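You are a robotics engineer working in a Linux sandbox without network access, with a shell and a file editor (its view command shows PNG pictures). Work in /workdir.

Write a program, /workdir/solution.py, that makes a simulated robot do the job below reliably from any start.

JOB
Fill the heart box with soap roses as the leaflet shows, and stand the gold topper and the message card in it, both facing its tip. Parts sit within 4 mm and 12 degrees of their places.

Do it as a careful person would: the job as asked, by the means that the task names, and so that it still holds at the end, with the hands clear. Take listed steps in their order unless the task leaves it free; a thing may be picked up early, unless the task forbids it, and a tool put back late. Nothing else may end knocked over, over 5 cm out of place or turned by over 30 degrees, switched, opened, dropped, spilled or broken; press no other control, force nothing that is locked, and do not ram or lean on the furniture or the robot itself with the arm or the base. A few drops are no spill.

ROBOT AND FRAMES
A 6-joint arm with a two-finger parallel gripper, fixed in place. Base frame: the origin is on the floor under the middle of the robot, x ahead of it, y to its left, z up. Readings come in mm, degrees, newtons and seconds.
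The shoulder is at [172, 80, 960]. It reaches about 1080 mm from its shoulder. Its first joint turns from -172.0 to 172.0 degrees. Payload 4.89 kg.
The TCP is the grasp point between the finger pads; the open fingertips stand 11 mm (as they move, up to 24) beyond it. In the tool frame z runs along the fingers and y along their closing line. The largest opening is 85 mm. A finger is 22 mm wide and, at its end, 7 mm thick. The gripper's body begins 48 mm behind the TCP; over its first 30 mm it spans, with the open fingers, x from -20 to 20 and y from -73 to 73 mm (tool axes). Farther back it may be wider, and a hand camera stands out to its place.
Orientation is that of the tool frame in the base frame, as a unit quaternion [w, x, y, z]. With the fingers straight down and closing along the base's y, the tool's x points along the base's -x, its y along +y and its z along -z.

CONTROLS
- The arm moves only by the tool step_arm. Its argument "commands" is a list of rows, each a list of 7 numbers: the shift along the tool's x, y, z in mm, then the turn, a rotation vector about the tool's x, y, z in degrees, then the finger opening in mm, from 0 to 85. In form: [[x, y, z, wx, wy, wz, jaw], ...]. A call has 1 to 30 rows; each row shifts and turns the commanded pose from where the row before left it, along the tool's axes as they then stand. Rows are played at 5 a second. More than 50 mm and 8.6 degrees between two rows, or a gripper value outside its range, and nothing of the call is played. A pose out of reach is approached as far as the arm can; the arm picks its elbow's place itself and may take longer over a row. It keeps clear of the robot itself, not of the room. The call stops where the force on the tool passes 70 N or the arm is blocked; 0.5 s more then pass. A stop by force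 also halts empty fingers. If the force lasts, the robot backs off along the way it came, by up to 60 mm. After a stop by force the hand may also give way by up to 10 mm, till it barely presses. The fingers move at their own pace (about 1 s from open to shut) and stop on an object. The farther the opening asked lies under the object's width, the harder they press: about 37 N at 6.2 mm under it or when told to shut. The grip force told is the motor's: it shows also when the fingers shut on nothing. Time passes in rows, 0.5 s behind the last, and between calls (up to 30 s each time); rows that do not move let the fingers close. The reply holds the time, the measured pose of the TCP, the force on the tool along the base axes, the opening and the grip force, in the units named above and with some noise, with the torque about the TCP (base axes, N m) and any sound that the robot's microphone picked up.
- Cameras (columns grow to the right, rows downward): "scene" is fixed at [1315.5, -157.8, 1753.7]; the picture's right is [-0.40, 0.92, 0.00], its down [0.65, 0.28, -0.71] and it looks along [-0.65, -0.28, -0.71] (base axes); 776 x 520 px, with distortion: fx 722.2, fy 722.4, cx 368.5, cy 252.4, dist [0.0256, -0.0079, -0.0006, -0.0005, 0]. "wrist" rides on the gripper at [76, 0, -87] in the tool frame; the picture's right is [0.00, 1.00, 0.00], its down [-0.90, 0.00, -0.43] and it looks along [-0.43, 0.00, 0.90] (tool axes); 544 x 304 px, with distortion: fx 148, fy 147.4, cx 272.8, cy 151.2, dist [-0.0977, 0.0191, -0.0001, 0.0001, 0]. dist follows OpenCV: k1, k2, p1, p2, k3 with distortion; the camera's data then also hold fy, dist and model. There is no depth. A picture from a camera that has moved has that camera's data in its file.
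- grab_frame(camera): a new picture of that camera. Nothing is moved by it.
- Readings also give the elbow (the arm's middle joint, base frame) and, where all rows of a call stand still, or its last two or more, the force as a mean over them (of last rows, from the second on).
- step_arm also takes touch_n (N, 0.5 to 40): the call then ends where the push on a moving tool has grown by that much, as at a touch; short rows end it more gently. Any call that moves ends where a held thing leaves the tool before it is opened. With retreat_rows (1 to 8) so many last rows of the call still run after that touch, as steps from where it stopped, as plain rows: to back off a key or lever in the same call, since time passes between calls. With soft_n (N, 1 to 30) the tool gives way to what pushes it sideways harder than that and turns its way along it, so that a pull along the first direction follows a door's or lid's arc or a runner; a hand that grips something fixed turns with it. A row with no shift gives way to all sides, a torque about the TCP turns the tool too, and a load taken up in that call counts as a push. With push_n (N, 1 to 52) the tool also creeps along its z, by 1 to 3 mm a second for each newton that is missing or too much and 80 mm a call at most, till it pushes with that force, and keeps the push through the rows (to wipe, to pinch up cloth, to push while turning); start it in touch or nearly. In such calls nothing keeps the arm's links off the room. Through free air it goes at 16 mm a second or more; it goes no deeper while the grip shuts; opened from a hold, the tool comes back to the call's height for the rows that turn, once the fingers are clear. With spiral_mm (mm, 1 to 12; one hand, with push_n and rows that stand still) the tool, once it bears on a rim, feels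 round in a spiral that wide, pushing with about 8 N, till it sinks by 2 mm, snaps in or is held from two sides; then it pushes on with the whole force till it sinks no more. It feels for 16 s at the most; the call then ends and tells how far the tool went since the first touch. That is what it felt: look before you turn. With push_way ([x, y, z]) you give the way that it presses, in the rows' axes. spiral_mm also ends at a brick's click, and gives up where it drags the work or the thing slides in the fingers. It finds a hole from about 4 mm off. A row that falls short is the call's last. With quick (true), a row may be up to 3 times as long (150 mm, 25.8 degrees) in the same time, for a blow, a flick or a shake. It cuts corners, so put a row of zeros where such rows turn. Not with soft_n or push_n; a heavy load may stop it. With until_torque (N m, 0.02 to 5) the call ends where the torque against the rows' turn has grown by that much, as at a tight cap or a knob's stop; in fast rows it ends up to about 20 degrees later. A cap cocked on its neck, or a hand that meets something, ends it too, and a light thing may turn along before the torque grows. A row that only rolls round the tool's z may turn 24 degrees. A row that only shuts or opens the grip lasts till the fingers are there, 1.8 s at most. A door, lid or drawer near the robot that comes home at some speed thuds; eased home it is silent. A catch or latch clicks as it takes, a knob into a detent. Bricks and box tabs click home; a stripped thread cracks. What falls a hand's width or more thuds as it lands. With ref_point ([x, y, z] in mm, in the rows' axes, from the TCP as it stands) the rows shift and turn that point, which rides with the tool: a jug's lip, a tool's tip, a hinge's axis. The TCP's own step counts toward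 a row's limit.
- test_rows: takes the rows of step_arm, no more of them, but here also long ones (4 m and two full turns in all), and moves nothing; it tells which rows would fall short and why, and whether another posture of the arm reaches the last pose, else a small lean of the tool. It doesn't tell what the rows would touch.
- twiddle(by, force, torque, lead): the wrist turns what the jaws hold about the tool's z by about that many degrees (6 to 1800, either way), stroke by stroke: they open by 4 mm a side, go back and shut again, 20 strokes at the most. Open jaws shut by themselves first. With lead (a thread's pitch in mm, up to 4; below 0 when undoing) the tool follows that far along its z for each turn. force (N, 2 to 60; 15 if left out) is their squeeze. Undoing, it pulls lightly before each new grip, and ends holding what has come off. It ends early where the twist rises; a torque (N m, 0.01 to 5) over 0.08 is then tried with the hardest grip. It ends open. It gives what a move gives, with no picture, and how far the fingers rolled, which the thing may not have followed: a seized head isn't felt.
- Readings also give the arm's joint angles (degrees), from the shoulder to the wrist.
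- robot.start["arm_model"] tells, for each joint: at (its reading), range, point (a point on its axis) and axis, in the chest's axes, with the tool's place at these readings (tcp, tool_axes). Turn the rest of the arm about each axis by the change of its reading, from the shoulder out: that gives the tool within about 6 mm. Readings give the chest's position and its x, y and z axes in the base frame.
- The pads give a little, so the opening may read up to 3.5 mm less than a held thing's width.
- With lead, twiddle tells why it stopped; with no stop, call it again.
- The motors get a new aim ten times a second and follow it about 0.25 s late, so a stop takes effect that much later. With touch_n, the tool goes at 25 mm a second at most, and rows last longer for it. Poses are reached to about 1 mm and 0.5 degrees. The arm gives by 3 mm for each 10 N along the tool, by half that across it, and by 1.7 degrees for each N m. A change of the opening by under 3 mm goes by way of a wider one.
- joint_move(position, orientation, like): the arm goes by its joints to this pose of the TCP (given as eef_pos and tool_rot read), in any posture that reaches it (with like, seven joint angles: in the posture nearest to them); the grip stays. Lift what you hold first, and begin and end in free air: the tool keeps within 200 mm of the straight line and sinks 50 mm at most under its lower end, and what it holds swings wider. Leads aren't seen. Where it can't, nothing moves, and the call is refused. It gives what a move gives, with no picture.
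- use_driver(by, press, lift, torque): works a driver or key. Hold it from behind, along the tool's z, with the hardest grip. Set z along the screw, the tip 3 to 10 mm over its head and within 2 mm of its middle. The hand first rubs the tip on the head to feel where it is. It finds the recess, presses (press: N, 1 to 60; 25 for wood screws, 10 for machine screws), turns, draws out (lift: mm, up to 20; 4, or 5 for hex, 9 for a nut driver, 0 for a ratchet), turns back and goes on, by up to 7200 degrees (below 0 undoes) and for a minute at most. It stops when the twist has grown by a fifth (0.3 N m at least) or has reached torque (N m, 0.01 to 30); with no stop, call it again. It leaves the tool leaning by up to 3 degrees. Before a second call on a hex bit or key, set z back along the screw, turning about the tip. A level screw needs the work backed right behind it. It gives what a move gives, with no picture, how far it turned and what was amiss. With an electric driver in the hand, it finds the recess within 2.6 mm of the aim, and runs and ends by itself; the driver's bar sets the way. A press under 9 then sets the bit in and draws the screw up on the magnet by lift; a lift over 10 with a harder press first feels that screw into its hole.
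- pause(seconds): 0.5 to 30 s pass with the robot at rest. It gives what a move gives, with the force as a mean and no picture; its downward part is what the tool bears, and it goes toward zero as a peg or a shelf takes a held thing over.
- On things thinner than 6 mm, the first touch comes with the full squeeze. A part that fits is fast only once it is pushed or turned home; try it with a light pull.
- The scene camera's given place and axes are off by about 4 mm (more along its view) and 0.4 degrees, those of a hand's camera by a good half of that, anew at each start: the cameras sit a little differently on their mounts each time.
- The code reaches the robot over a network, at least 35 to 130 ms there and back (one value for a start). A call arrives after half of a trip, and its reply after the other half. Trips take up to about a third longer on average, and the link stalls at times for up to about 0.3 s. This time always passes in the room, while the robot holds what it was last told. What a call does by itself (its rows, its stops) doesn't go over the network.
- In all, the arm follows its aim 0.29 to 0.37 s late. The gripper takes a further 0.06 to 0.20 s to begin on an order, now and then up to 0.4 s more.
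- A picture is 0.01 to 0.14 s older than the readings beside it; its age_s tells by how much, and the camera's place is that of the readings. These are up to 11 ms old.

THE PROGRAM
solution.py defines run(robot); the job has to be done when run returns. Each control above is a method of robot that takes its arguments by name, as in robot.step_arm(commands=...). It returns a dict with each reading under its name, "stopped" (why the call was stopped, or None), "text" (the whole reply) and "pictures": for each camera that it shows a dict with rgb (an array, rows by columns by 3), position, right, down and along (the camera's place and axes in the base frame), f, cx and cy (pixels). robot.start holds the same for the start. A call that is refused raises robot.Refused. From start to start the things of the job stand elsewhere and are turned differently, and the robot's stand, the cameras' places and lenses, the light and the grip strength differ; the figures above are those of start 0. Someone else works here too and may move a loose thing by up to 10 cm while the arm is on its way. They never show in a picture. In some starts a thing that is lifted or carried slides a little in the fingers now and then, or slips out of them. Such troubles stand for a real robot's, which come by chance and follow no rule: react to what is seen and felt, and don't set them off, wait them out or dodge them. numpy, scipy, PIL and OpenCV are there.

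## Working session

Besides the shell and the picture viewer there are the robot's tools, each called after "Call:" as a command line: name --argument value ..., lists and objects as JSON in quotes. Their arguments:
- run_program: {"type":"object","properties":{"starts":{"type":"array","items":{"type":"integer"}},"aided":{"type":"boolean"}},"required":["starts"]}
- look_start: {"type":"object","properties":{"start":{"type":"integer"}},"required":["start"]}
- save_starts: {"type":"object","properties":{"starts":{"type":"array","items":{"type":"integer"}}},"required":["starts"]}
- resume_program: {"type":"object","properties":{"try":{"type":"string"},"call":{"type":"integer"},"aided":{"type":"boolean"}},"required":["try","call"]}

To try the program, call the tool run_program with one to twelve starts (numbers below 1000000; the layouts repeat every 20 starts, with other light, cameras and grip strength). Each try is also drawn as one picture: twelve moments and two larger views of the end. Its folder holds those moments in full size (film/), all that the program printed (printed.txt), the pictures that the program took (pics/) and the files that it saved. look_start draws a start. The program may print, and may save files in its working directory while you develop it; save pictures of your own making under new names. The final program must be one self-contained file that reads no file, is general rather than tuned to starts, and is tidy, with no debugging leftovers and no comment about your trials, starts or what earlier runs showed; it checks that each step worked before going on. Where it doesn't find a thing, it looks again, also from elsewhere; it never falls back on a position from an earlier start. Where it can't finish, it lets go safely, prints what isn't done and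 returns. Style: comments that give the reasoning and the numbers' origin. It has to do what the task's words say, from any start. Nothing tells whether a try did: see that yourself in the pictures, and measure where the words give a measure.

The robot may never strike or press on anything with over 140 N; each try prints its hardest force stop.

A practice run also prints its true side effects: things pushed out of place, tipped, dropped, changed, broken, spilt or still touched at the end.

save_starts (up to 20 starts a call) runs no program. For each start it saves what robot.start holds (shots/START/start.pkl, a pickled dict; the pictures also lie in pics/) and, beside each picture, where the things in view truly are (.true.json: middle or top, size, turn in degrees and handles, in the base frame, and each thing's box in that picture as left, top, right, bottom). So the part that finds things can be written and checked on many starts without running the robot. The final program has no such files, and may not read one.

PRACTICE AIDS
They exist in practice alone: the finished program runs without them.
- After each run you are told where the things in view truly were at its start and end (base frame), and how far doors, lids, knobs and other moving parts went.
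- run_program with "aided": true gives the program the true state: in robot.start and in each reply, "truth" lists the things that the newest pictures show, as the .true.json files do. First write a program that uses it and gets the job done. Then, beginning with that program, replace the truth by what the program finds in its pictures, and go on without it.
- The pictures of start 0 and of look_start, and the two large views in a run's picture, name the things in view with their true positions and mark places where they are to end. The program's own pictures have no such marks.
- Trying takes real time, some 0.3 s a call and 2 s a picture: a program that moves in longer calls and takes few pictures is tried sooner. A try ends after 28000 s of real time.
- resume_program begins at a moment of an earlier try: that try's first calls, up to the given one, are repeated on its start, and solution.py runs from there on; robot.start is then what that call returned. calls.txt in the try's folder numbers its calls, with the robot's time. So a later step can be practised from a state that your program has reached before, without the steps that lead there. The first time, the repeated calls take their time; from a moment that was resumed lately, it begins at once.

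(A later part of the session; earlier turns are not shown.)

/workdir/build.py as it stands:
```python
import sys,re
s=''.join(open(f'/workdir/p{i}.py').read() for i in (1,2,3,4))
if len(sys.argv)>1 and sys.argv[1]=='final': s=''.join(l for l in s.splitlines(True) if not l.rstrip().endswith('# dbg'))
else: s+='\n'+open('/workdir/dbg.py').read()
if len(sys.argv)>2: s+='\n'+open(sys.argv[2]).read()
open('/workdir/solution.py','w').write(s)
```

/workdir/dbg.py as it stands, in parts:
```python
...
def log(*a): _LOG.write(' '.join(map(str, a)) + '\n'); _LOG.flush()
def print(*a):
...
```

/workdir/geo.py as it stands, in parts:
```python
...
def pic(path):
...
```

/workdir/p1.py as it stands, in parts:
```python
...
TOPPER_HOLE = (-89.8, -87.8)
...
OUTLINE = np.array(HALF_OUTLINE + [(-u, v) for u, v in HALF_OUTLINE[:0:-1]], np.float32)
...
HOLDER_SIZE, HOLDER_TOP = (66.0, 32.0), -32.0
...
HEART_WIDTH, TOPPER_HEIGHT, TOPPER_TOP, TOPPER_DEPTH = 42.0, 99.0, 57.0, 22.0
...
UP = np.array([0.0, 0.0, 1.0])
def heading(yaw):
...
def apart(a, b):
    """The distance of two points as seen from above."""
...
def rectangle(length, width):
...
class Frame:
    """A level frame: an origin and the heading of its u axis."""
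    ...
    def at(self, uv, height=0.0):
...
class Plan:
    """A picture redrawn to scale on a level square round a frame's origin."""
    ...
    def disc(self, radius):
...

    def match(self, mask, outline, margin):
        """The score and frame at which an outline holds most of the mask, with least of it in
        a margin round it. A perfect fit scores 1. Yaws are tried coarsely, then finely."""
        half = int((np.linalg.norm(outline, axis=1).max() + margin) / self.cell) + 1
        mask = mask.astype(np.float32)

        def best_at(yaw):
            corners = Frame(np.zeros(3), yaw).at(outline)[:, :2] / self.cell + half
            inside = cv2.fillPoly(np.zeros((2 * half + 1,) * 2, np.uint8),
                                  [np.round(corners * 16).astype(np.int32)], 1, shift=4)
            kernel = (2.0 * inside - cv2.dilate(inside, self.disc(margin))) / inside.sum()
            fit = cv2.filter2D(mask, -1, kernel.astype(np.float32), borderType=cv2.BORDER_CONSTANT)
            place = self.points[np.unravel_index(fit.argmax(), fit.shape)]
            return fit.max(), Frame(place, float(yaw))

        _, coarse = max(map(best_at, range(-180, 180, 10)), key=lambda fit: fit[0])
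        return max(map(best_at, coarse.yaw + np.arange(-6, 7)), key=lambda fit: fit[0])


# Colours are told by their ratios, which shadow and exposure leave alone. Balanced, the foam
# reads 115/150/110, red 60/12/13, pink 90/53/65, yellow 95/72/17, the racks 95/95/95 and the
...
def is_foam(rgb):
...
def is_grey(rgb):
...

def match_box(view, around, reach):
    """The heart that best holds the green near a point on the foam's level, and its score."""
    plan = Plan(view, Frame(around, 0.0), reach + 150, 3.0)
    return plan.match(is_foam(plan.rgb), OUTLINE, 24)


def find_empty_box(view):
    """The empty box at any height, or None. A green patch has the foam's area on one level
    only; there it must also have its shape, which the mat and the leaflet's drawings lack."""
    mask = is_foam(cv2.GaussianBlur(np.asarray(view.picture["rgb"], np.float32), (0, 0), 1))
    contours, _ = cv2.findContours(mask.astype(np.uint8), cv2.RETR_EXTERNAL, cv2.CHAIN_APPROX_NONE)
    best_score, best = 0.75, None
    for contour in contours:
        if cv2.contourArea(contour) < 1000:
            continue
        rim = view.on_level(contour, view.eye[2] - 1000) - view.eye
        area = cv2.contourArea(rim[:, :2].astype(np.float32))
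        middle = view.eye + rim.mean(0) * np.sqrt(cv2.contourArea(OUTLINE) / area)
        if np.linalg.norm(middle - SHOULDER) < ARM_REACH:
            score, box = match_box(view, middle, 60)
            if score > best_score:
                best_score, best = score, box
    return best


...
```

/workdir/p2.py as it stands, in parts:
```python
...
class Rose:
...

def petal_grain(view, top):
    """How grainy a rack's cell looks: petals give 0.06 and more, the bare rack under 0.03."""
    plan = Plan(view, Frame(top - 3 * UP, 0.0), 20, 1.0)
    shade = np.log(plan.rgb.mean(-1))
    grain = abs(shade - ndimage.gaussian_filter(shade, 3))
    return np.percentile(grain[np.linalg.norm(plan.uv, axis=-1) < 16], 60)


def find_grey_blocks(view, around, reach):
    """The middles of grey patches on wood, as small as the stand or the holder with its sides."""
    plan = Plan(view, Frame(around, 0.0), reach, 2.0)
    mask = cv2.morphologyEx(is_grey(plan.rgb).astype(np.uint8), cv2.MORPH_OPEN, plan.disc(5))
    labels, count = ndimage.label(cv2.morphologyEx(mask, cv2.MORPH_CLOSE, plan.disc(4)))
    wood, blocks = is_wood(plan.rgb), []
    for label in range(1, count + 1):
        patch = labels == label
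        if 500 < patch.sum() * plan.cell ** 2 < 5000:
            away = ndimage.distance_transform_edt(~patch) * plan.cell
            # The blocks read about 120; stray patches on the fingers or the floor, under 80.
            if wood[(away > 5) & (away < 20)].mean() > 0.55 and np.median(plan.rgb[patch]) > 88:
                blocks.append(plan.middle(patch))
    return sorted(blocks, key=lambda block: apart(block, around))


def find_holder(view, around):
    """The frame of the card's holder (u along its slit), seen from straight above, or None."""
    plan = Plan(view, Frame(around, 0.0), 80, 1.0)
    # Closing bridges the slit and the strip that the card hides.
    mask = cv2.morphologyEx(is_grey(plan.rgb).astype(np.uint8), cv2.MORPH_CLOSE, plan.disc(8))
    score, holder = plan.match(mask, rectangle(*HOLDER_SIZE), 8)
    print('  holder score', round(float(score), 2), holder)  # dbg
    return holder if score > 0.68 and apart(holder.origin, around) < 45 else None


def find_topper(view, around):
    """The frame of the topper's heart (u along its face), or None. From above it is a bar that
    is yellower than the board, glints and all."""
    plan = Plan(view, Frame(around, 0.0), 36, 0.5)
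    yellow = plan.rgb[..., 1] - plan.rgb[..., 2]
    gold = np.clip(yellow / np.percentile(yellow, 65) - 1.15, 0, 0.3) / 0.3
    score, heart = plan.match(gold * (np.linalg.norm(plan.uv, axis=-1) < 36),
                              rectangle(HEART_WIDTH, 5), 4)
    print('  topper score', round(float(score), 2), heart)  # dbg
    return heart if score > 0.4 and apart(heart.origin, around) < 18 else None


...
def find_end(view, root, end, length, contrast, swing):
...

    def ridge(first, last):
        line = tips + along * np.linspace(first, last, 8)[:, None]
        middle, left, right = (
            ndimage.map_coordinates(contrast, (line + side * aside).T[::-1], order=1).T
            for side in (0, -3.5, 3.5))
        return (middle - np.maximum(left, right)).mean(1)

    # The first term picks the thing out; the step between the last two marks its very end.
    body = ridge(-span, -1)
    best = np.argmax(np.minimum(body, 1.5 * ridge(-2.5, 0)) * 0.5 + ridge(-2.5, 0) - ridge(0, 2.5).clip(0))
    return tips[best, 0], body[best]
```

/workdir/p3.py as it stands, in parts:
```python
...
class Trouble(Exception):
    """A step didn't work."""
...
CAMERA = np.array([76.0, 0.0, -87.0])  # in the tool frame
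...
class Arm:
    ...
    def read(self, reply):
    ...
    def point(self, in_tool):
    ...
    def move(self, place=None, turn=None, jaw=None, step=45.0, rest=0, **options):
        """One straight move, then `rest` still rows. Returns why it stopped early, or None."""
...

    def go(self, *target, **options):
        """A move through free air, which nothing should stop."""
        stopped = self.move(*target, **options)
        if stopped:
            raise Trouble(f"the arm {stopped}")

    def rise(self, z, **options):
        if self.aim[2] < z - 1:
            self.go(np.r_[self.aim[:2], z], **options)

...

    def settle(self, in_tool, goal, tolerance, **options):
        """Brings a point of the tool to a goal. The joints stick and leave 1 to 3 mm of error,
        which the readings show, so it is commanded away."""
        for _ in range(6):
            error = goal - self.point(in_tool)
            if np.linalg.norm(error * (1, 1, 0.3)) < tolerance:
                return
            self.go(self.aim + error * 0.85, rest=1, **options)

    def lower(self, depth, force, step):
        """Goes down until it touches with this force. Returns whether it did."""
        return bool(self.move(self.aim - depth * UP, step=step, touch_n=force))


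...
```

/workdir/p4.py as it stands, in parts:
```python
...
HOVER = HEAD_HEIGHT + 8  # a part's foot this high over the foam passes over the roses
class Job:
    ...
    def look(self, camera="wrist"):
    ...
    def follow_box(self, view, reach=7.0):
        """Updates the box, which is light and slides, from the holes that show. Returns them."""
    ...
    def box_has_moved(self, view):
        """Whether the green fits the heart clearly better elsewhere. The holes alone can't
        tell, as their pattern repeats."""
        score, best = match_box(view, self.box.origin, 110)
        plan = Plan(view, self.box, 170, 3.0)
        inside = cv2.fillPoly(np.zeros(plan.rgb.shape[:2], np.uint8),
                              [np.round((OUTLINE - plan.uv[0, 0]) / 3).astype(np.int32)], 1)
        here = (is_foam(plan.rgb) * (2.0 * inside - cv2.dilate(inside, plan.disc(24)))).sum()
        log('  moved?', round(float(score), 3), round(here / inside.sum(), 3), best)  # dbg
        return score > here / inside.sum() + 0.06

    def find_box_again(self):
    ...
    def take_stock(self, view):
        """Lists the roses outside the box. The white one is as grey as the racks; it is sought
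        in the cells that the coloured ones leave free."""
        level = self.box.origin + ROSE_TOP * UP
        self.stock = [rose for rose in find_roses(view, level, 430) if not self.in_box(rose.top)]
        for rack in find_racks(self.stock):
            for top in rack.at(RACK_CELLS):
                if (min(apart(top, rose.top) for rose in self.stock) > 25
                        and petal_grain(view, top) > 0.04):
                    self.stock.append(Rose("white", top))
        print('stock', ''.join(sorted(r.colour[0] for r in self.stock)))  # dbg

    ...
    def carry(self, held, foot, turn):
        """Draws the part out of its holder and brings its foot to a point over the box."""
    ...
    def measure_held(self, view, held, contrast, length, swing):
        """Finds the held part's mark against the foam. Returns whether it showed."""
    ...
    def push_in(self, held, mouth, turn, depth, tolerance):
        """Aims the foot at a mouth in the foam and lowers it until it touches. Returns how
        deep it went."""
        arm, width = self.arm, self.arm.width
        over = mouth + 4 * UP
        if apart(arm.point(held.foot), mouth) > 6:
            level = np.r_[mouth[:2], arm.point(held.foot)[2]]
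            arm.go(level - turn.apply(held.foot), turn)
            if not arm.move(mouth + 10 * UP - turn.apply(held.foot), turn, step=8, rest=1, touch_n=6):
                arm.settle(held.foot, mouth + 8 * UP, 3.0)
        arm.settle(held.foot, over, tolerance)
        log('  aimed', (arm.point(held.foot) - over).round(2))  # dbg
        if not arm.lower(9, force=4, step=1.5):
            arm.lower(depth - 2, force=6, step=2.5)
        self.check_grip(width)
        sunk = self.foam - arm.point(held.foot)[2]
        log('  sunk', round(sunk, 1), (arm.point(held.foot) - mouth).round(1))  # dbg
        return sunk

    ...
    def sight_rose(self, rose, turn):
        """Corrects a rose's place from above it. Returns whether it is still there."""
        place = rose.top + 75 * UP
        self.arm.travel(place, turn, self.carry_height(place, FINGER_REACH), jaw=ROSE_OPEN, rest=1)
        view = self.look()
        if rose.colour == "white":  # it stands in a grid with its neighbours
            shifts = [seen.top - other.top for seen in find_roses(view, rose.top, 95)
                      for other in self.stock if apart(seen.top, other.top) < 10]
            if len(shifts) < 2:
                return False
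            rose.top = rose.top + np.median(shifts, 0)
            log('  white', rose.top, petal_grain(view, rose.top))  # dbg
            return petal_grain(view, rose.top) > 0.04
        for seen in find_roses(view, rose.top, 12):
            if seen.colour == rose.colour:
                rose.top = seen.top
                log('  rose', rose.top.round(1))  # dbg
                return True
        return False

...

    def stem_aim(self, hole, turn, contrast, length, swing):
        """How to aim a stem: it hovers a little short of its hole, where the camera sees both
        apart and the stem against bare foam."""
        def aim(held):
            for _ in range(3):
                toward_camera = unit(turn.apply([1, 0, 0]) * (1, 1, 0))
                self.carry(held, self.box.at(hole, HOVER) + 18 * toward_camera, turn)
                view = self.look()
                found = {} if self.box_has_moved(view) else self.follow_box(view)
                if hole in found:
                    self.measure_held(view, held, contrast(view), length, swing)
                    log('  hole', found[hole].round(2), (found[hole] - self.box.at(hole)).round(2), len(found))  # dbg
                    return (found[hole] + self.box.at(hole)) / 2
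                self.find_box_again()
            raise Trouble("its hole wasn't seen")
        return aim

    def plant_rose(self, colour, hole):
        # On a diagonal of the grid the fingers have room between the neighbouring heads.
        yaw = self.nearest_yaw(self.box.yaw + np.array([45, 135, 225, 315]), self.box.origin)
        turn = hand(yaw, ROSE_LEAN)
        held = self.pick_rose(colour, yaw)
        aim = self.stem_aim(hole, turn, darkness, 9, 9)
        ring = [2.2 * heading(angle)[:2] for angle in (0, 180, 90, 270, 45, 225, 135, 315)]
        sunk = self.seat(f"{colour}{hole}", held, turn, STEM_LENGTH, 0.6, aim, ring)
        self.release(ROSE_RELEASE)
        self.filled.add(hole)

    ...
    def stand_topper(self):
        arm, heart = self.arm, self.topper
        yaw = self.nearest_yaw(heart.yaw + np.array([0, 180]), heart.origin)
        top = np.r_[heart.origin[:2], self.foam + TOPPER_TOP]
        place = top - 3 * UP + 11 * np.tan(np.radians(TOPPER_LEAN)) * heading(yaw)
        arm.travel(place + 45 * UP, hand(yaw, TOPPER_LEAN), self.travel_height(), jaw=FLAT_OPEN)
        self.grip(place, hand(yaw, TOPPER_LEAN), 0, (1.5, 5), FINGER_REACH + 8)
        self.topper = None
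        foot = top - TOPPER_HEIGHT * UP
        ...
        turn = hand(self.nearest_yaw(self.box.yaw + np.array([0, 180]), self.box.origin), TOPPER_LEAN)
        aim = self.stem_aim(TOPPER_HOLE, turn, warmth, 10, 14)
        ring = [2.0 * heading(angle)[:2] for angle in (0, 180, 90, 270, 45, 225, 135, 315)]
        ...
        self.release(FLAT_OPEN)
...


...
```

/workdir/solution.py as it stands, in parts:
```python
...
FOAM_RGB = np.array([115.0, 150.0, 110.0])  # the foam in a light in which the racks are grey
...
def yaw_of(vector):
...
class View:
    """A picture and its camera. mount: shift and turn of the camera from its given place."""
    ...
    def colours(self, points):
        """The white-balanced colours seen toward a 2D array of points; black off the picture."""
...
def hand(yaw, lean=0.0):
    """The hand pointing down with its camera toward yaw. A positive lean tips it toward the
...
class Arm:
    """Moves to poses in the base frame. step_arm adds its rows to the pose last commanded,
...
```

View /workdir/v/a.png

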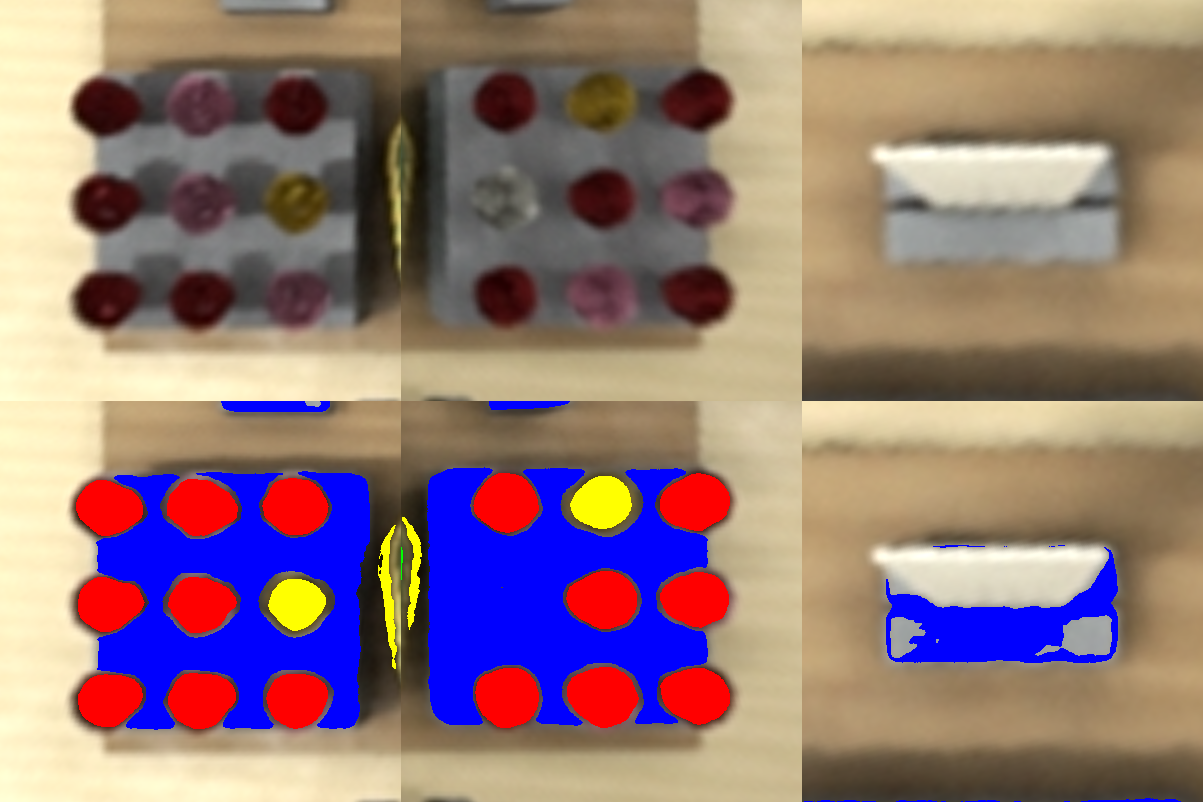

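```bash
cd /workdir && cat > ed.py <<'E'
def sub(f,a,b):
    s=open(f).read(); assert s.count(a)==1,(f,a,s.count(a)); open(f,'w').write(s.replace(a,b))
def rep(f,start,end,new):
    s=open(f).read(); assert s.count(start)==1,(start,s.count(start)); a=s.index(start); b=s.index(end,a+1) if end else len(s); open(f,'w').write(s[:a]+new+s[b:])
E
python3 - <<'E'
from ed import *
rep('p1.py','    def match(self','# Colours are told','''    def kernel(self, outline, yaw, margin):
        """Weights that reward what lies inside an outline and punish what lies just outside.
        A mask that fills the outline exactly sums to 1."""
        half = int((np.linalg.norm(outline, axis=1).max() + margin) / self.cell) + 1
        corners = Frame(np.zeros(3), yaw).at(outline)[:, :2] / self.cell + half
        inside = cv2.fillPoly(np.zeros((2 * half + 1,) * 2, np.uint8),
                              [np.round(corners * 16).astype(np.int32)], 1, shift=4)
        return np.float32((2.0 * inside - cv2.dilate(inside, self.disc(margin))) / inside.sum())

    def match(self, mask, outline, margin, reach, yaws=range(-180, 180, 10)):
        """The score and frame of the outline's best fit to a mask, within reach of the middle."""
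        too_far = np.linalg.norm(self.uv, axis=-1) > reach

        def best_at(yaw):
            fit = cv2.filter2D(mask.astype(np.float32), -1, self.kernel(outline, yaw, margin),
                               borderType=cv2.BORDER_CONSTANT)
            fit[too_far] = -1
            return fit.max(), Frame(self.points[np.unravel_index(fit.argmax(), fit.shape)], yaw)

        _, coarse = max(map(best_at, yaws), key=lambda fit: fit[0])
        return max(map(best_at, coarse.yaw + np.arange(-6.0, 7.0)), key=lambda fit: fit[0])


''')
rep('p1.py','def match_box','def find_empty_box','''def match_box(view, around, reach, yaws=range(-180, 180, 10)):
    """The heart that best holds the green near a point on the foam's level, and its score."""
    plan = Plan(view, Frame(around, 0.0), reach + 160, 3.0)
    return plan.match(is_foam(plan.rgb), OUTLINE, 24, reach, yaws)


''')
rep('p2.py','def petal_grain','def find_grey_blocks','''def is_white_rose(view, top):
    """Whether a rack's cell holds the white rose. It is as grey as the rack, but its petals
    give a grain of 0.05 and more, and the bare rack under 0.035."""
    plan = Plan(view, Frame(top - 3 * UP, 0.0), 20, 1.0)
    head = np.linalg.norm(plan.uv, axis=-1) < 16
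    shade = np.log(plan.rgb.mean(-1))
    grain = np.percentile(abs(shade - ndimage.gaussian_filter(shade, 3))[head], 60)
    log('  white?', top.round(), round(float(grain), 3), is_grey(plan.rgb)[head].mean().round(2), np.median(plan.rgb[head]))  # dbg
    return grain > 0.04 and is_grey(plan.rgb)[head].mean() > 0.7 and np.median(plan.rgb[head]) > 50


''')
rep('p2.py','def find_holder','def find_topper','''def find_holder(view, around):
    """The frame of the card's holder (u along its slit), seen from straight above, or None."""
    plan = Plan(view, Frame(around, 0.0), 75, 1.0)
    # Holder and card, which hides part of it, are both bluer than the board.
    pale = plan.rgb[..., 2] > 0.76 * plan.rgb[..., 0]
    score, holder = plan.match(pale, rectangle(*HOLDER_SIZE), 8, 28)
    print('  holder score', round(float(score), 2), holder)  # dbg
    return holder if score > 0.7 else None


''')
sub('p2.py','''    score, heart = plan.match(gold * (np.linalg.norm(plan.uv, axis=-1) < 36),
                              rectangle(HEART_WIDTH, 5), 4)
''','''    score, heart = plan.match(gold, rectangle(HEART_WIDTH, 5), 4, 15)
''')
sub('p2.py',"return heart if score > 0.4 and apart(heart.origin, around) < 18 else None","return heart if score > 0.4 else None")
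rep('p2.py','    def ridge(first, last):',None,'''    def ridge(first, last):
        line = tips + along * np.linspace(first, last, 10)[:, None]
        middle, left, right = (
            ndimage.map_coordinates(contrast, (line + side * aside).T[::-1], order=1).T
            for side in (0, -4, 4))
        return middle - np.maximum(left, right)

    # Only an unbroken line can be the thing, which rules out holes. Of the ends of such lines,
    # the true one has the sharpest step.
    body = ridge(-span, -2).min(1)
    step = ridge(-2.5, 0).mean(1) - ridge(0, 2.5).mean(1).clip(0)
    best = np.argmax(np.where(body >= 0.4 * body.max(), step, -np.inf))
    return tips[best, 0], body[best]
''')
rep('p3.py','    def go(self','    def rise','''    def go(self, place=None, turn=None, **options):
        """A move through free air, which nothing should stop."""
        place = self.aim if place is None else place
        turn = self.aim_turn if turn is None else turn
        stopped = self.move(place, turn, **options)
        if stopped == "fell short":  # or the aim was out of step, which that has mended
            stopped = self.move(place, turn, **options)
        if stopped:
            raise Trouble(f"the arm {stopped}")

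''')
rep('p3.py','    def settle','    def lower','''    def settle(self, in_tool, goal, tolerance):
        """Brings a point of the tool to a goal nearby, unless it touches something. The joints
        stick and leave 1 to 3 mm of error, which the readings show, so it is commanded away."""
        for _ in range(6):
            error = goal - self.point(in_tool)
            if (np.linalg.norm(error * (1, 1, 0.3)) < tolerance
                    or self.move(self.aim + error * 0.85, step=3, rest=1, touch_n=5)):
                return

''')
sub('p4.py','''        score, best = match_box(view, self.box.origin, 110)
        plan = Plan(view, self.box, 170, 3.0)
        inside = cv2.fillPoly(np.zeros(plan.rgb.shape[:2], np.uint8),
                              [np.round((OUTLINE - plan.uv[0, 0]) / 3).astype(np.int32)], 1)
        here = (is_foam(plan.rgb) * (2.0 * inside - cv2.dilate(inside, plan.disc(24)))).sum()
        log('  moved?', round(float(score), 3), round(here / inside.sum(), 3), best)  # dbg
        return score > here / inside.sum() + 0.06
''','''        anywhere, _ = match_box(view, self.box.origin, 110, self.box.yaw + np.arange(-40, 41, 10))
        here, _ = match_box(view, self.box.origin, 6, [self.box.yaw])
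        log('  moved?', round(float(anywhere), 3), round(float(here), 3))  # dbg
        return anywhere > here + 0.04
''')
sub('p4.py','''                if (min(apart(top, rose.top) for rose in self.stock) > 25
                        and petal_grain(view, top) > 0.04):
''','''                if min(apart(top, rose.top) for rose in self.stock) > 25 and is_white_rose(view, top):
''')
sub('p4.py','''            log('  white', rose.top, petal_grain(view, rose.top))  # dbg
            return petal_grain(view, rose.top) > 0.04
''','''            return is_white_rose(view, rose.top)
''')
sub('p4.py','''        if apart(arm.point(held.foot), mouth) > 6:
            level = np.r_[mouth[:2], arm.point(held.foot)[2]]
            arm.go(level - turn.apply(held.foot), turn)
            if not arm.move(mouth + 10 * UP - turn.apply(held.foot), turn, step=8, rest=1, touch_n=6):
                arm.settle(held.foot, mouth + 8 * UP, 3.0)
''','''        height = arm.point(held.foot)[2]
        if height > over[2] + 10:  # it hovers: across first, then down between the roses
            drift = arm.aim - arm.place
            arm.go(np.r_[mouth[:2], height] - turn.apply(held.foot) + drift, turn)
            arm.lower(height - over[2] - 2, force=5, step=5)
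''')
rep('p4.py','    def stem_aim','    def plant_rose','''    def stem_aim(self, hole, backdrop, turn, contrast, length, swing):
        """How to aim a stem. It hovers where the camera sees its tip against a spot of bare foam
        (backdrop, in the box's frame) and the hole beside it."""
        def aim(held):
            for _ in range(3):
                sight = turn.apply(held.mark - CAMERA)
                self.carry(held, self.box.at(backdrop) + sight * HOVER / sight[2], turn)
                view = self.look()
                found = {} if self.box_has_moved(view) else self.follow_box(view)
                if hole in found:
                    self.measure_held(view, held, contrast(view), length, swing)
                    log('  hole', found[hole].round(2), (found[hole] - self.box.at(hole)).round(2), len(found))  # dbg
                    return (found[hole] + self.box.at(hole)) / 2
                self.find_box_again()
            raise Trouble("its hole wasn't seen")
        return aim

''')
sub('p4.py',"self.stem_aim(hole, turn, darkness, 9, 9)","self.stem_aim(hole, hole - 20 * heading(yaw - self.box.yaw)[:2], turn, darkness, 10, 9)")
sub('p4.py',"self.stem_aim(TOPPER_HOLE, turn, warmth, 10, 14)","self.stem_aim(TOPPER_HOLE, np.add(TOPPER_HOLE, (0, -14)), turn, warmth, 10, 14)")
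E
python3 build.py
cat > res.py <<'E'
import sys,glob,re
for d in sorted(glob.glob(f'runs/{sys.argv[1]}_start*')):
    for l in open(d+'/log.txt'):
        if re.search(sys.argv[2],l): print(d[9:],l.rstrip()[:170])
E
```

```text
(no output)
```

Call:
run_program --starts '[2]'

```text
start 2: the program crashed; ended at 598 s after 445 calls; force stops 0; side effects: none; picture: runs/012_start2/film.png
truly, at the start (base frame, mm): red soap rose middle [700.0, -580.0, 776.0], turned 180.0 degrees; red soap rose middle [816.0, -580.0, 776.0], turned 180.0 degrees; red soap rose middle [758.0, -522.0, 776.0], turned 180.0 degrees; pink soap rose middle [758.0, -580.0, 776.0], turned 180.0 degrees; red soap rose middle [700.0, -464.0, 776.0], turned 180.0 degrees; pink soap rose middle [816.0, -522.0, 776.0], turned 180.0 degrees; red soap rose middle [816.0, -464.0, 776.0], turned 180.0 degrees; red soap rose middle [262.0, -580.0, 776.0], turned 180.0 degrees; pink soap rose middle [320.0, -580.0, 776.0], turned 180.0 degrees; white soap rose middle [700.0, -522.0, 776.0], turned 180.0 degrees; pink soap rose middle [262.0, -522.0, 776.0], turned 180.0 degrees; red soap rose middle [204.0, -580.0, 776.0], turned 180.0 degrees; red soap rose middle [204.0, -522.0, 776.0], turned 180.0 degrees; pink soap rose middle [262.0, -464.0, 776.0], turned 180.0 degrees; red soap rose middle [320.0, -464.0, 776.0], turned 180.0 degrees; red soap rose middle [204.0, -464.0, 776.0], turned 180.0 degrees
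truly, at the end (base frame, mm): red soap rose middle [900.0, -703.0, 796.0], turned -177.0 degrees; red soap rose middle [802.0, -565.0, 796.0], turned -179.0 degrees; red soap rose middle [899.0, -655.0, 796.0], turned -177.0 degrees; pink soap rose middle [758.0, -660.0, 796.0], turned -176.0 degrees; red soap rose middle [856.0, -751.0, 796.0], turned 122.0 degrees; pink soap rose middle [804.0, -612.0, 796.0], turned -177.0 degrees; red soap rose middle [712.0, -662.0, 796.0], turned -180.0 degrees; red soap rose middle [850.0, -611.0, 796.0], turned 171.0 degrees; pink soap rose middle [854.0, -704.0, 796.0], turned -177.0 degrees; white soap rose middle [805.0, -658.0, 796.0], turned -176.0 degrees; pink soap rose middle [760.0, -707.0, 796.0], turned 137.0 degrees; red soap rose middle [756.0, -613.0, 796.0], turned -177.0 degrees; red soap rose middle [713.0, -709.0, 796.0], turned -177.0 degrees; pink soap rose middle [852.0, -657.0, 796.0], turned 120.0 degrees; red soap rose middle [807.0, -705.0, 796.0], turned -116.0 degrees; red soap rose middle [762.0, -755.0, 796.0], turned -178.0 degrees
TROUBLE card the heart box was lost from sight [ 544.5 -528.6 1035.2]
TROUBLE card the fingers closed to 0.0 mm, which doesn't fit the part [ 582.4 -548.8  868.2]
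TROUBLE card the fingers closed to 0.3 mm, which doesn't fit the part [ 580.8 -548.9  867.2]
Traceback (most recent call last):
  File "solution.py", line 1071, in run
    step()
    ~~~~^^
  File "solution.py", line 1035, in stand_topper
    yaw = self.nearest_yaw(heart.yaw + np.array([0, 180]), heart.origin)
                           ^^^^^^^^^
AttributeError: 'NoneType' object has no attribute 'yaw'
```

View /workdir/runs/012_start2/film.png

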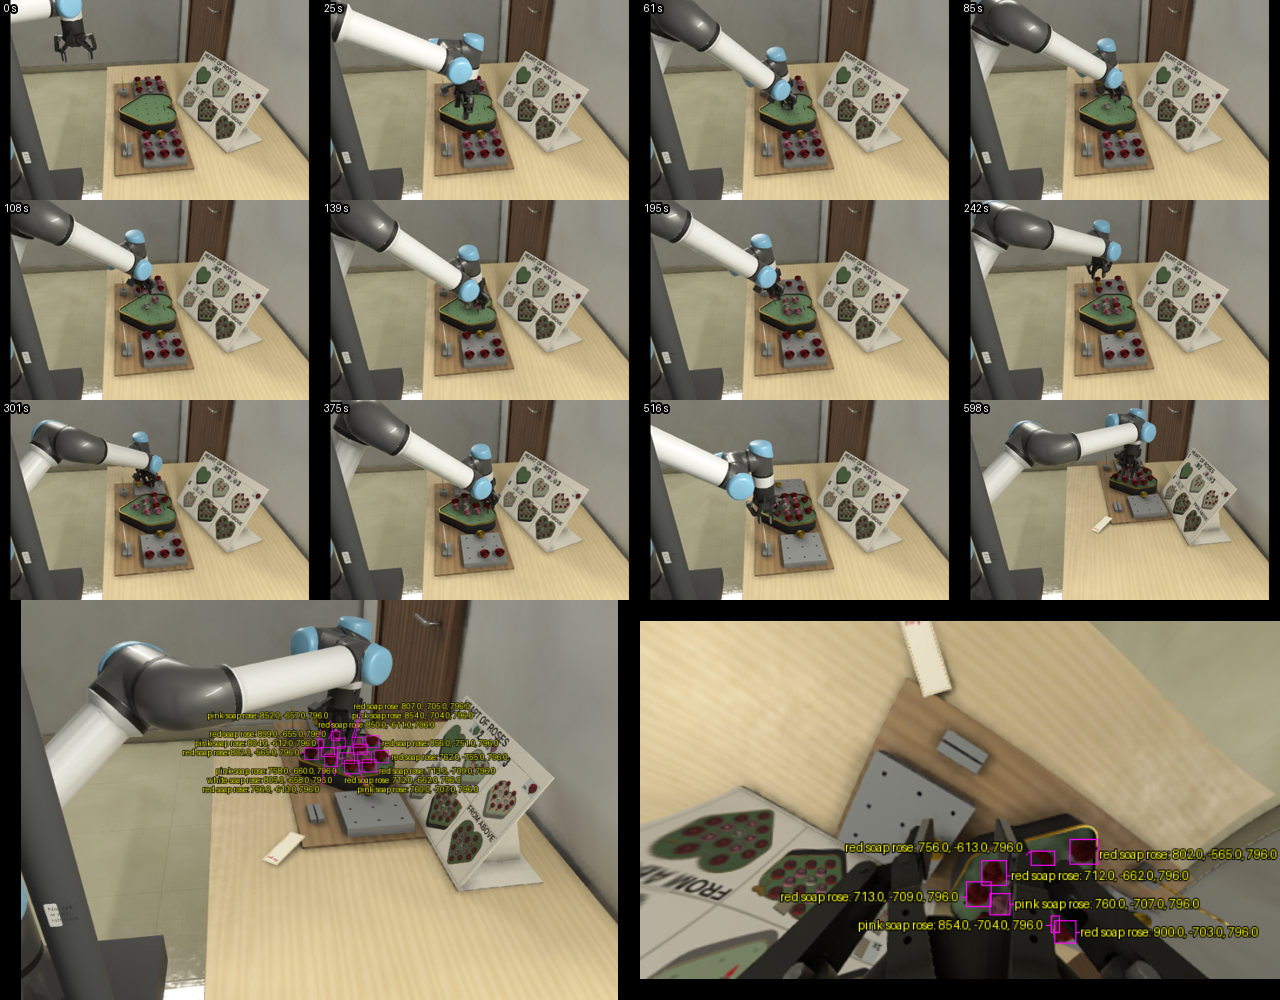

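```bash
cd /workdir && grep -v "   mv" runs/012_start2/log.txt | cut -c1-150 | tail -42;  grep "   mv" runs/012_start2/log.txt | cut -c1-130 | tail -45 | head -28
```

```text
pick red [ 815. -463.  801.] 135.49263797960612 8.0
  rose [ 816.4 -465.3  800.6]
  moved? 0.384 0.384
  end [-0.69 -0.49] 0.22
  foot moved [ 0.63 -0.71 -0.16]
  hole [ 411.75 -484.54  793.63] [-0.28 -0.25  0.  ] 3
  aimed [-0.49  0.34 -0.19]
  sunk 22.0 [  0.1   0.  -22. ]
pick red [ 207. -581.  801.] 135.41752346618745 8.0
  rose [ 204.7 -581.3  800.6]
  moved? 0.317 0.317
  end [0.51 0.11] 0.31
  foot moved [-0.13  0.51  0.03]
  hole [ 458.63 -437.32  793.63] [-0.12 -0.12  0.  ] 2
  aimed [-0.11  0.47 -0.2 ]
  sunk 22.1 [  0.1   1.4 -22.1]
pick red [ 815. -579.  801.] 135.32711311779255 8.0
  rose [ 816.4 -581.5  800.6]
  moved? 0.279 0.279
  end [-0.1 -0.5] 0.31
  foot moved [ 0.64 -0.11 -0.15]
  hole [ 505.01 -389.27  793.63] [ 0.  0. -0.] 1
  aimed [-0.23  0.34  0.91]
  sunk 22.3 [ -0.2  -0.8 -22.3]
  message 1.03 1.22
  moved? 0.0 0.0
  box again 0.01 Frame(origin=array([ 613.54, -555.27,  793.63]), yaw=95.0)
  box again 0.0 Frame(origin=array([ 616.54, -546.27,  793.63]), yaw=95.0)
TROUBLE card the heart box was lost from sight [ 544.5 -528.6 1035.2]
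stock pppprrrrrr
  holder score 0.81 Frame(origin=array([ 581.22, -548.81,  761.63]), yaw=-177.0)
holders Frame(origin=array([ 581.22, -548.81,  761.63]), yaw=-177.0) None
  message 0.98 1.02
TROUBLE card the fingers closed to 0.0 mm, which doesn't fit the part [ 582.4 -548.8  868.2]
stock pppprrrrrr
  holder score 0.81 Frame(origin=array([ 581.53, -548.66,  761.63]), yaw=-177.0)
holders Frame(origin=array([ 581.53, -548.66,  761.63]), yaw=-177.0) None
  message 0.98 1.01
TROUBLE card the fingers closed to 0.3 mm, which doesn't fit the part [ 580.8 -548.9  867.2]
stock pppprrrrrr
  holder score 0.82 Frame(origin=array([ 579.89, -548.23,  761.63]), yaw=-177.0)
holders Frame(origin=array([ 579.89, -548.23,  761.63]), yaw=-177.0) None
   mv 511.5 [ 281.9 -346.7  921.6] [-0.2  0.2 -0.7] w 44.0 0.1 [0.0, 0.3, 0.8] None
   mv 514.6 [ 283.6 -380.7  921.6] [-0.1 -0.8  0.4] w 44.0 0.0 [0.4, 0.6, 0.4] None
   mv 516.0 [ 283.6 -380.7  912.6] [-0.3 -0.7  1.1] w 30.1 0.0 [-0.2, -0.6, -0.1] None
   mv 517.1 [ 283.6 -380.7  897.6] [-0.9 -1.   0.4] w 30.1 0.1 [-0.1, 0.5, 0.2] None
   mv 518.2 [ 284.4 -379.8  897.3] [-0.6 -0.5 -0.1] w 30.1 0.1 [0.2, 0.3, 0.1] None
   mv 520.3 [ 284.4 -379.8  867.3] [-0.6 -2.   0.1] w 30.1 0.0 [0.8, 0.0, -0.4] None
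   mv 521.4 [ 284.3 -378.9  867.5] [-0.2 -1.6 -0.5] w 30.1 0.2 [-0.3, 0.1, -1.1] None
   mv 523.5 [ 284.3 -378.9  867.5] [-0.3 -1.5 -0.6] w 1.8 37.8 [-0.5, 0.4, 0.1] None
   mv 524.8 [ 284.3 -378.9  897.5] [-0.6 -0.8 -0.6] w 2.0 37.8 [1.2, -2.6, -9.8] None
   mv 525.8 [ 284.3 -378.9  951.9] [-1.2 -0.9 -1.1] w 2.0 38.4 [-2.0, -0.8, -10.7] None
   mv 528.1 [ 582.6 -566.   951.9] [-0.2  2.2 -2.2] w 1.6 38.8 [-1.8, 2.7, -7.6] None
   mv 529.4 [ 582.6 -566.   947.9] [-0.6  1.  -0.8] w 1.6 38.4 [-0.3, 0.3, 0.1] None
   mv 533.5 [ 505.9 -543.  1034.8] [ 0.7  0.1 -0.6] w 1.6 37.4 [0.7, -0.1, -1.2] None
   mv 536.5 [ 544.2 -528.8 1034.8] [0.3 0.2 0.4] w 1.6 37.3 [0.0, -0.5, -0.5] None
   mv 538.8 [ 544.2 -528.8 1034.8] [0.2 0.1 0.4] w 46.0 0.0 [-0.1, 0.5, 0.2] None
   mv 539.8 [ 544.2 -528.8 1094.8] [-1.1 -0.5 -0.9] w 46.0 0.1 [0.0, 0.1, 0.4] None
   mv 542.1 [ 505.9 -543.  1034.8] [-0.6  0.1  0.9] w 46.0 0.0 [0.0, 0.1, -1.0] None
   mv 546.1 [ 611.8 -595.9  924.8] [1.1 0.9 1.7] w 46.0 0.0 [0.0, 0.4, 0.6] None
   mv 548.3 [ 579.4 -514.9  921.6] [1.3 0.4 0.9] w 46.0 0.0 [0.6, -0.6, 0.4] None
   mv 549.6 [ 579.4 -514.9  914.6] [-0.2 -0.1 -0.1] w 46.0 0.1 [0.0, 0.4, -0.2] None
   mv 550.6 [ 579.4 -514.9  921.6] [ 0.1 -0.   0.5] w 46.0 0.0 [0.0, -0.5, 0.7] None
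   mv 553.6 [ 581.2 -548.8  921.6] [-0.4  0.3  0.3] w 46.0 0.1 [-0.6, -0.3, 0.2] None
   mv 555.1 [ 581.2 -548.8  912.6] [0.3 1.  0.3] w 30.0 0.1 [-0.4, 0.1, -0.2] None
   mv 556.2 [ 581.2 -548.8  897.6] [0.2 0.9 0.4] w 30.0 0.1 [-0.8, 1.2, 0.1] None
   mv 558.3 [ 581.2 -548.8  867.6] [0.2 0.8 0.3] w 30.0 0.1 [-0.3, -0.3, -0.1] None
   mv 559.4 [ 581.1 -549.5  867.4] [0.2 0.7 0.6] w 30.0 0.1 [0.1, -0.7, 0.7] None
   mv 561.3 [ 581.1 -549.5  867.4] [1.3 0.7 0.8] w 0.0 35.9 [1.1, 0.1, -0.1] None
   mv 563.0 [ 581.1 -549.5  867.4] [1.3 0.7 0.8] w 46.3 0.0 [-0.8, 0.1, -0.2] None
```

```bash
cd /workdir && head -30 runs/012_start2/log.txt | grep -v "mv"; grep -n "52[0-9]\.\|51[0-9]\." runs/012_start2/calls.txt | cut -c1-120 | head -14; grep "aimed\|sunk\|  end" runs/012_start2/log.txt | paste - - - | cut -c1-130
```

```text
calib [-2.92 -0.3   1.39 -0.    0.4  -0.04] [ 509.6 -485.8  793.6] 0.21 0.07
  white? [ 701. -521.  801.] 0.056 1.0 89.301674
stock ppppprrrrrrrrrrwyy
  holder score 0.81 Frame(origin=array([ 283.64, -380.69,  761.63]), yaw=-177.0)
  holder score 0.41 Frame(origin=array([ 733.05, -384.47,  761.63]), yaw=-115.0)
  topper score 0.73 Frame(origin=array([ 734.55, -380.97,  843.63]), yaw=-178.0)
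holders Frame(origin=array([ 283.64, -380.69,  761.63]), yaw=-177.0) Frame(origin=array([ 734.55, -380.97,  843.63]), yaw=-178.0)
pick white [ 701. -521.  801.] 135.20704174128718 8.0
  white? [ 700. -523.  801.] 0.095 0.95 77.71114
  moved? 0.803 0.803
  end [-0.69  0.71] 0.53
375:375 510.5 s step_arm
376:376 510.6 s grab_frame
377:377 511.5 s step_arm
378:378 514.6 s step_arm
379:379 516.0 s step_arm
380:380 517.1 s step_arm
381:381 518.2 s step_arm
382:382 520.3 s step_arm
383:383 521.4 s step_arm
384:384 523.5 s step_arm
385:385 524.8 s step_arm
386:386 525.8 s step_arm
387:387 528.1 s step_arm
388:388 529.4 s step_arm
  end [-0.69  0.71] 0.53	  aimed [-0.46  0.37 -0.18]	  sunk 22.2 [ -0.9   0.5 -22.2]
  end [-0.33 -0.53] 0.52	  aimed [ 0.47 -0.22  0.11]	  sunk 21.9 [  0.7   0.2 -21.9]
  end [-0.51 -0.11] 0.26	  aimed [-0.19  0.06  0.3 ]	  sunk 22.3 [ -0.2  -0.4 -22.3]
  end [-0.48 -1.08] 0.43	  aimed [ 0.47 -0.1   0.2 ]	  sunk 22.0 [  1.1  -0.5 -22. ]
  end [-0.48 -0.28] 0.2	  aimed [0.19 0.37 0.11]	  sunk 22.1 [  0.3   1.  -22.1]
  end [-0.46  0.14] 0.31	  aimed [-0.25  0.07  0.5 ]	  sunk 22.2 [  1.   -0.  -22.2]
  end [-0.91 -1.11] 0.4	  aimed [0.2  0.47 0.31]	  sunk 21.9 [ -0.2   1.3 -21.9]
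  end [-0.7  0.1] 0.51	  aimed [ 0.41 -0.23  0.7 ]	  sunk 21.9 [  0.8   0.6 -21.9]
  end [-0.51 -0.31] 0.44	  aimed [-0.4  -0.18  0.01]	  sunk 21.7 [ -0.    0.  -21.7]
  end [ 0.74 -0.06] 0.44	  aimed [-0.44  0.02 -0.49]	  sunk 21.8 [ -0.4  -0.8 -21.8]
  end [-0.31  0.09] 0.39	  aimed [-0.09  0.48  0.5 ]	  sunk 22.2 [ -0.9   0.6 -22.2]
  end [-0.3 -0.5] 0.43	  aimed [-0.55  0.2   0.42]	  sunk 21.8 [  0.8  -0.3 -21.8]
  end [ 0.31 -0.29] 0.45	  aimed [-0.57  0.05  0.  ]	  sunk 22.2 [ -0.6   0.6 -22.2]
  end [-0.69 -0.49] 0.22	  aimed [-0.49  0.34 -0.19]	  sunk 22.0 [  0.1   0.  -22. ]
  end [0.51 0.11] 0.31	  aimed [-0.11  0.47 -0.2 ]	  sunk 22.1 [  0.1   1.4 -22.1]
  end [-0.1 -0.5] 0.31	  aimed [-0.23  0.34  0.91]	  sunk 22.3 [ -0.2  -0.8 -22.3]
```

View /workdir/runs/012_start2/ends.png

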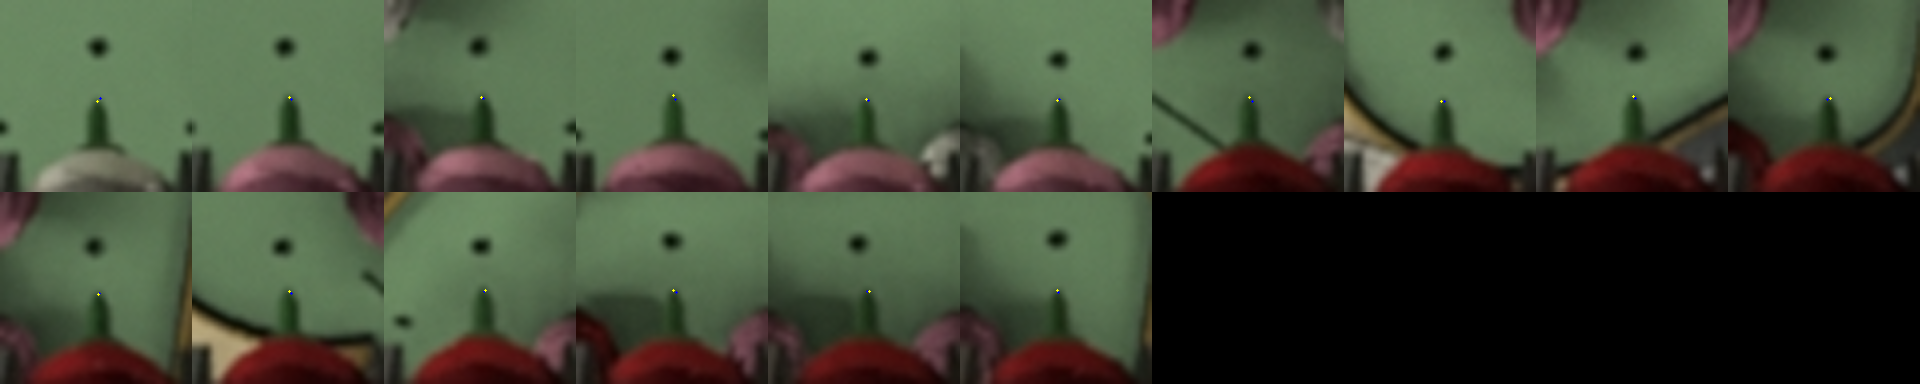

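```bash
cd /workdir && python3 - <<'E'
from ed import *
rep('p2.py','def find_holder','def find_topper','''def find_holder(view, around):
    """The frame of the card's holder (u along its slit), seen from straight above, or None."""
    plan = Plan(view, Frame(around, 0.0), 75, 1.0)
    # Holder and card, which hides part of it, are both bluer than the board.
    pale = plan.rgb[..., 2] > 0.76 * plan.rgb[..., 0]
    score, holder = plan.match(pale, rectangle(*HOLDER_SIZE), 8, 28)
    print('  holder score', round(float(score), 2), holder)  # dbg
    if score < 0.65:
        return None
    # A card twisted by over a degree jams in the slit. The true yaw is the one along which the
    # edges of holder, slit and card, averaged over their length, come out sharpest.
    grid = np.stack(np.meshgrid(np.arange(-28, 28.1, 0.5), np.arange(-24, 24.1, 0.25)), -1)
    yaws = holder.yaw + np.arange(-8, 8.05, 0.1)
    sharpness = [np.sum(np.diff(view.colours(Frame(holder.origin, yaw).at(grid))[..., 2].mean(1)) ** 2)
                 for yaw in yaws]
    return Frame(holder.origin, yaws[np.argmax(ndimage.gaussian_filter1d(sharpness, 5))])


''')
E
python3 build.py; cat >> geo.py <<'E'
import glob,re
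def runviews(d,View,Frame,Plan,FOAM_RGB):
    F=sorted(glob.glob(d+'/pics/*wrist.png')); l=[x for x in open(d+'/log.txt') if x.startswith('calib')][-1]
    n=list(map(float,re.findall(r'-?\d+\.?\d*',l))); m=np.array(n[:6]); box=Frame(np.array(n[6:9]),n[9])
    p=Plan(View(pic(F[1]),m),box,60,2); bal=FOAM_RGB/np.median(p.rgb.reshape(-1,3),0)
    return [View(pic(f),m,bal) for f in F],box,F
E
cat > t.py <<'E'
exec(open('solution.py').read()); print=log
import geo,pickle
for d in 'runs/011_start2','runs/012_start2':
    V,box,F=geo.runviews(d,View,Frame,Plan,FOAM_RGB)
    for v in V:
        if apart(v.eye,(285,-380))<25 and v.eye[2]>1000: _b.print(v.eye,find_holder(v,np.r_[v.eye[:2],762]))
M=pickle.load(open('M.pkl','rb'))
for s in [1,8,9,14,17,26]:
    m,o,y=M[s]; box=Frame(o,y)
    L=lambda n:pickle.load(open(f'runs/009_start{s}/{n}.pkl','rb'))
    p=Plan(View(L('o0'),m),box,60,2); bal=FOAM_RGB/np.median(p.rgb.reshape(-1,3),0)
    _b.print(s,y,find_holder(View(L('rB'),m,bal),np.r_[290,-384,762.]))
E
python3 t.py
cat > probe.py <<'E'
def run(robot):
    a=Arm(robot); P=np.array([285,-380,868.])
    a.jaw=30
    def ft(n):
        r=robot.pause(seconds=1); a.read(r); _b.print(n,a.place-P,round(yaw_of(a.turn.apply([1,0,0])),2),r['ft_force'],r['torque'],a.width)
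    for dyaw,dy in ((0,0),(1,0),(0,1.5),(2,0)):
        a.go(P+30*UP,hand(180+dyaw),jaw=30); a.go(P+(0,dy,0)); a.settle(np.zeros(3),P+(0,dy,0),.4); ft('open'); a.go(jaw=0,rest=2); ft(f'shut {dyaw} {dy}')
        s=a.move(a.aim+8*UP,step=2,touch_n=3); ft('up '+str(s)[:18]); a.go(np.r_[a.aim[:2],868],step=3); a.go(jaw=30)
E
python3 build.py dev probe.py
```

```text
[ 289.28 -388.   1022.14] Frame(origin=array([ 284.28, -381.  ,  762.  ]), yaw=-179.60000000000002)
[ 288.97 -390.19 1023.76] Frame(origin=array([ 283.97, -381.19,  762.  ]), yaw=-179.40000000000003)
[ 290.87 -391.71 1020.16] Frame(origin=array([ 283.87, -379.71,  762.  ]), yaw=-179.50000000000006)
[ 289.79 -388.41 1022.38] Frame(origin=array([ 285.79, -381.41,  762.  ]), yaw=-179.50000000000003)
1 -0.011342271037640544 Frame(origin=array([ 283., -380.,  762.]), yaw=-180.9)
8 -0.2863282717596406 Frame(origin=array([ 283., -381.,  762.]), yaw=-181.20000000000002)
9 0.11629427584069113 Frame(origin=array([ 282., -380.,  762.]), yaw=-180.00000000000003)
14 0.18146070714164228 Frame(origin=array([ 282., -381.,  762.]), yaw=-181.4)
17 -0.05903168687021883 Frame(origin=array([ 283., -380.,  762.]), yaw=-180.20000000000002)
26 -0.28491338990946913 Frame(origin=array([ 283., -380.,  762.]), yaw=-180.40000000000003)
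```

Call:
resume_program --try "012_start2" --call 380

```text
start 2: the program ran to its end; ended at 592 s after 60 calls; force stops 0; side effects: none; picture: runs/013_start2/film.png
truly, at the start (base frame, mm): red soap rose middle [700.0, -580.0, 776.0], turned 180.0 degrees; red soap rose middle [816.0, -580.0, 776.0], turned 180.0 degrees; red soap rose middle [758.0, -522.0, 776.0], turned 180.0 degrees; pink soap rose middle [758.0, -580.0, 776.0], turned 180.0 degrees; red soap rose middle [700.0, -464.0, 776.0], turned 180.0 degrees; pink soap rose middle [816.0, -522.0, 776.0], turned 180.0 degrees; red soap rose middle [816.0, -464.0, 776.0], turned 180.0 degrees; red soap rose middle [262.0, -580.0, 776.0], turned 180.0 degrees; pink soap rose middle [320.0, -580.0, 776.0], turned 180.0 degrees; white soap rose middle [700.0, -522.0, 776.0], turned 180.0 degrees; pink soap rose middle [262.0, -522.0, 776.0], turned 180.0 degrees; red soap rose middle [204.0, -580.0, 776.0], turned 180.0 degrees; red soap rose middle [204.0, -522.0, 776.0], turned 180.0 degrees; pink soap rose middle [262.0, -464.0, 776.0], turned 180.0 degrees; red soap rose middle [320.0, -464.0, 776.0], turned 180.0 degrees; red soap rose middle [204.0, -464.0, 776.0], turned 180.0 degrees
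truly, at the end (base frame, mm): red soap rose middle [599.0, -529.0, 796.0], turned -180.0 degrees; red soap rose middle [599.0, -483.0, 796.0], turned -180.0 degrees; pink soap rose middle [458.0, -482.0, 796.0], turned -180.0 degrees; red soap rose middle [553.0, -576.0, 796.0], turned 121.0 degrees; pink soap rose middle [506.0, -436.0, 796.0], turned -180.0 degrees; red soap rose middle [412.0, -482.0, 796.0], turned -180.0 degrees; red soap rose middle [552.0, -436.0, 796.0], turned 165.0 degrees; pink soap rose middle [552.0, -529.0, 796.0], turned -180.0 degrees; white soap rose middle [505.0, -482.0, 796.0], turned -180.0 degrees; pink soap rose middle [459.0, -530.0, 796.0], turned 136.0 degrees; red soap rose middle [457.0, -435.0, 796.0], turned -180.0 degrees; red soap rose middle [411.0, -529.0, 796.0], turned -180.0 degrees; pink soap rose middle [552.0, -483.0, 796.0], turned 120.0 degrees; red soap rose middle [505.0, -529.0, 796.0], turned -119.0 degrees; red soap rose middle [459.0, -576.0, 796.0], turned -180.0 degrees; cream message card middle [284.0, -380.0, 808.0], turned -179.0 degrees
open [ 0.  -0.7  0.2] 179.77 [1.1, -0.2, 0.6] [0.02, -0.01, 0.01] 30.0
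shut 0 0 [ 0.  -0.5  0.2] 179.77 [0.1, 0.3, 0.1] [0.1, 0.02, 0.03] 1.6
up None [0.3 0.3 7.9] 179.77 [0.4, -0.4, 0.9] [0.01, 0.02, 0.03] 1.6
open [ 0.5 -0.2  0.2] -179.2 [0.2, -0.5, 0.3] [0.01, 0.02, -0.03] 30.2
shut 1 0 [ 0.5 -0.1  0.1] -179.2 [-0.5, -0.1, -0.7] [0.0, 0.0, 0.02] 1.7
up None [0.5 0.3 8.2] -179.2 [-0.1, -0.2, -0.4] [0.01, 0.05, 0.02] 1.7
open [-0.8  2.  -0.3] 179.77 [-1.3, 0.1, -0.4] [0.01, 0.02, 0.0] 30.1
shut 0 1.5 [-0.6  1.7  0.6] 179.77 [0.4, -1.7, 0.1] [-0.16, 0.01, 0.05] 1.5
up None [-0.5  1.6  7.7] 179.77 [0.3, -0.7, -0.3] [-0.15, 0.0, 0.04] 1.5
open [0.8 0.6 0.4] -178.28 [-0.2, -0.4, -0.4] [0.0, -0.01, 0.01] 30.0
shut 2 0 [-0.2 -0.2  0.3] -178.62 [0.3, 0.5, 0.5] [0.07, -0.01, -0.15] 1.6
up stopped in row 3:  [-0.5 -0.2  0.9] -178.62 [-0.3, -0.1, 2.1] [0.02, -0.03, -0.18] 1.6
```

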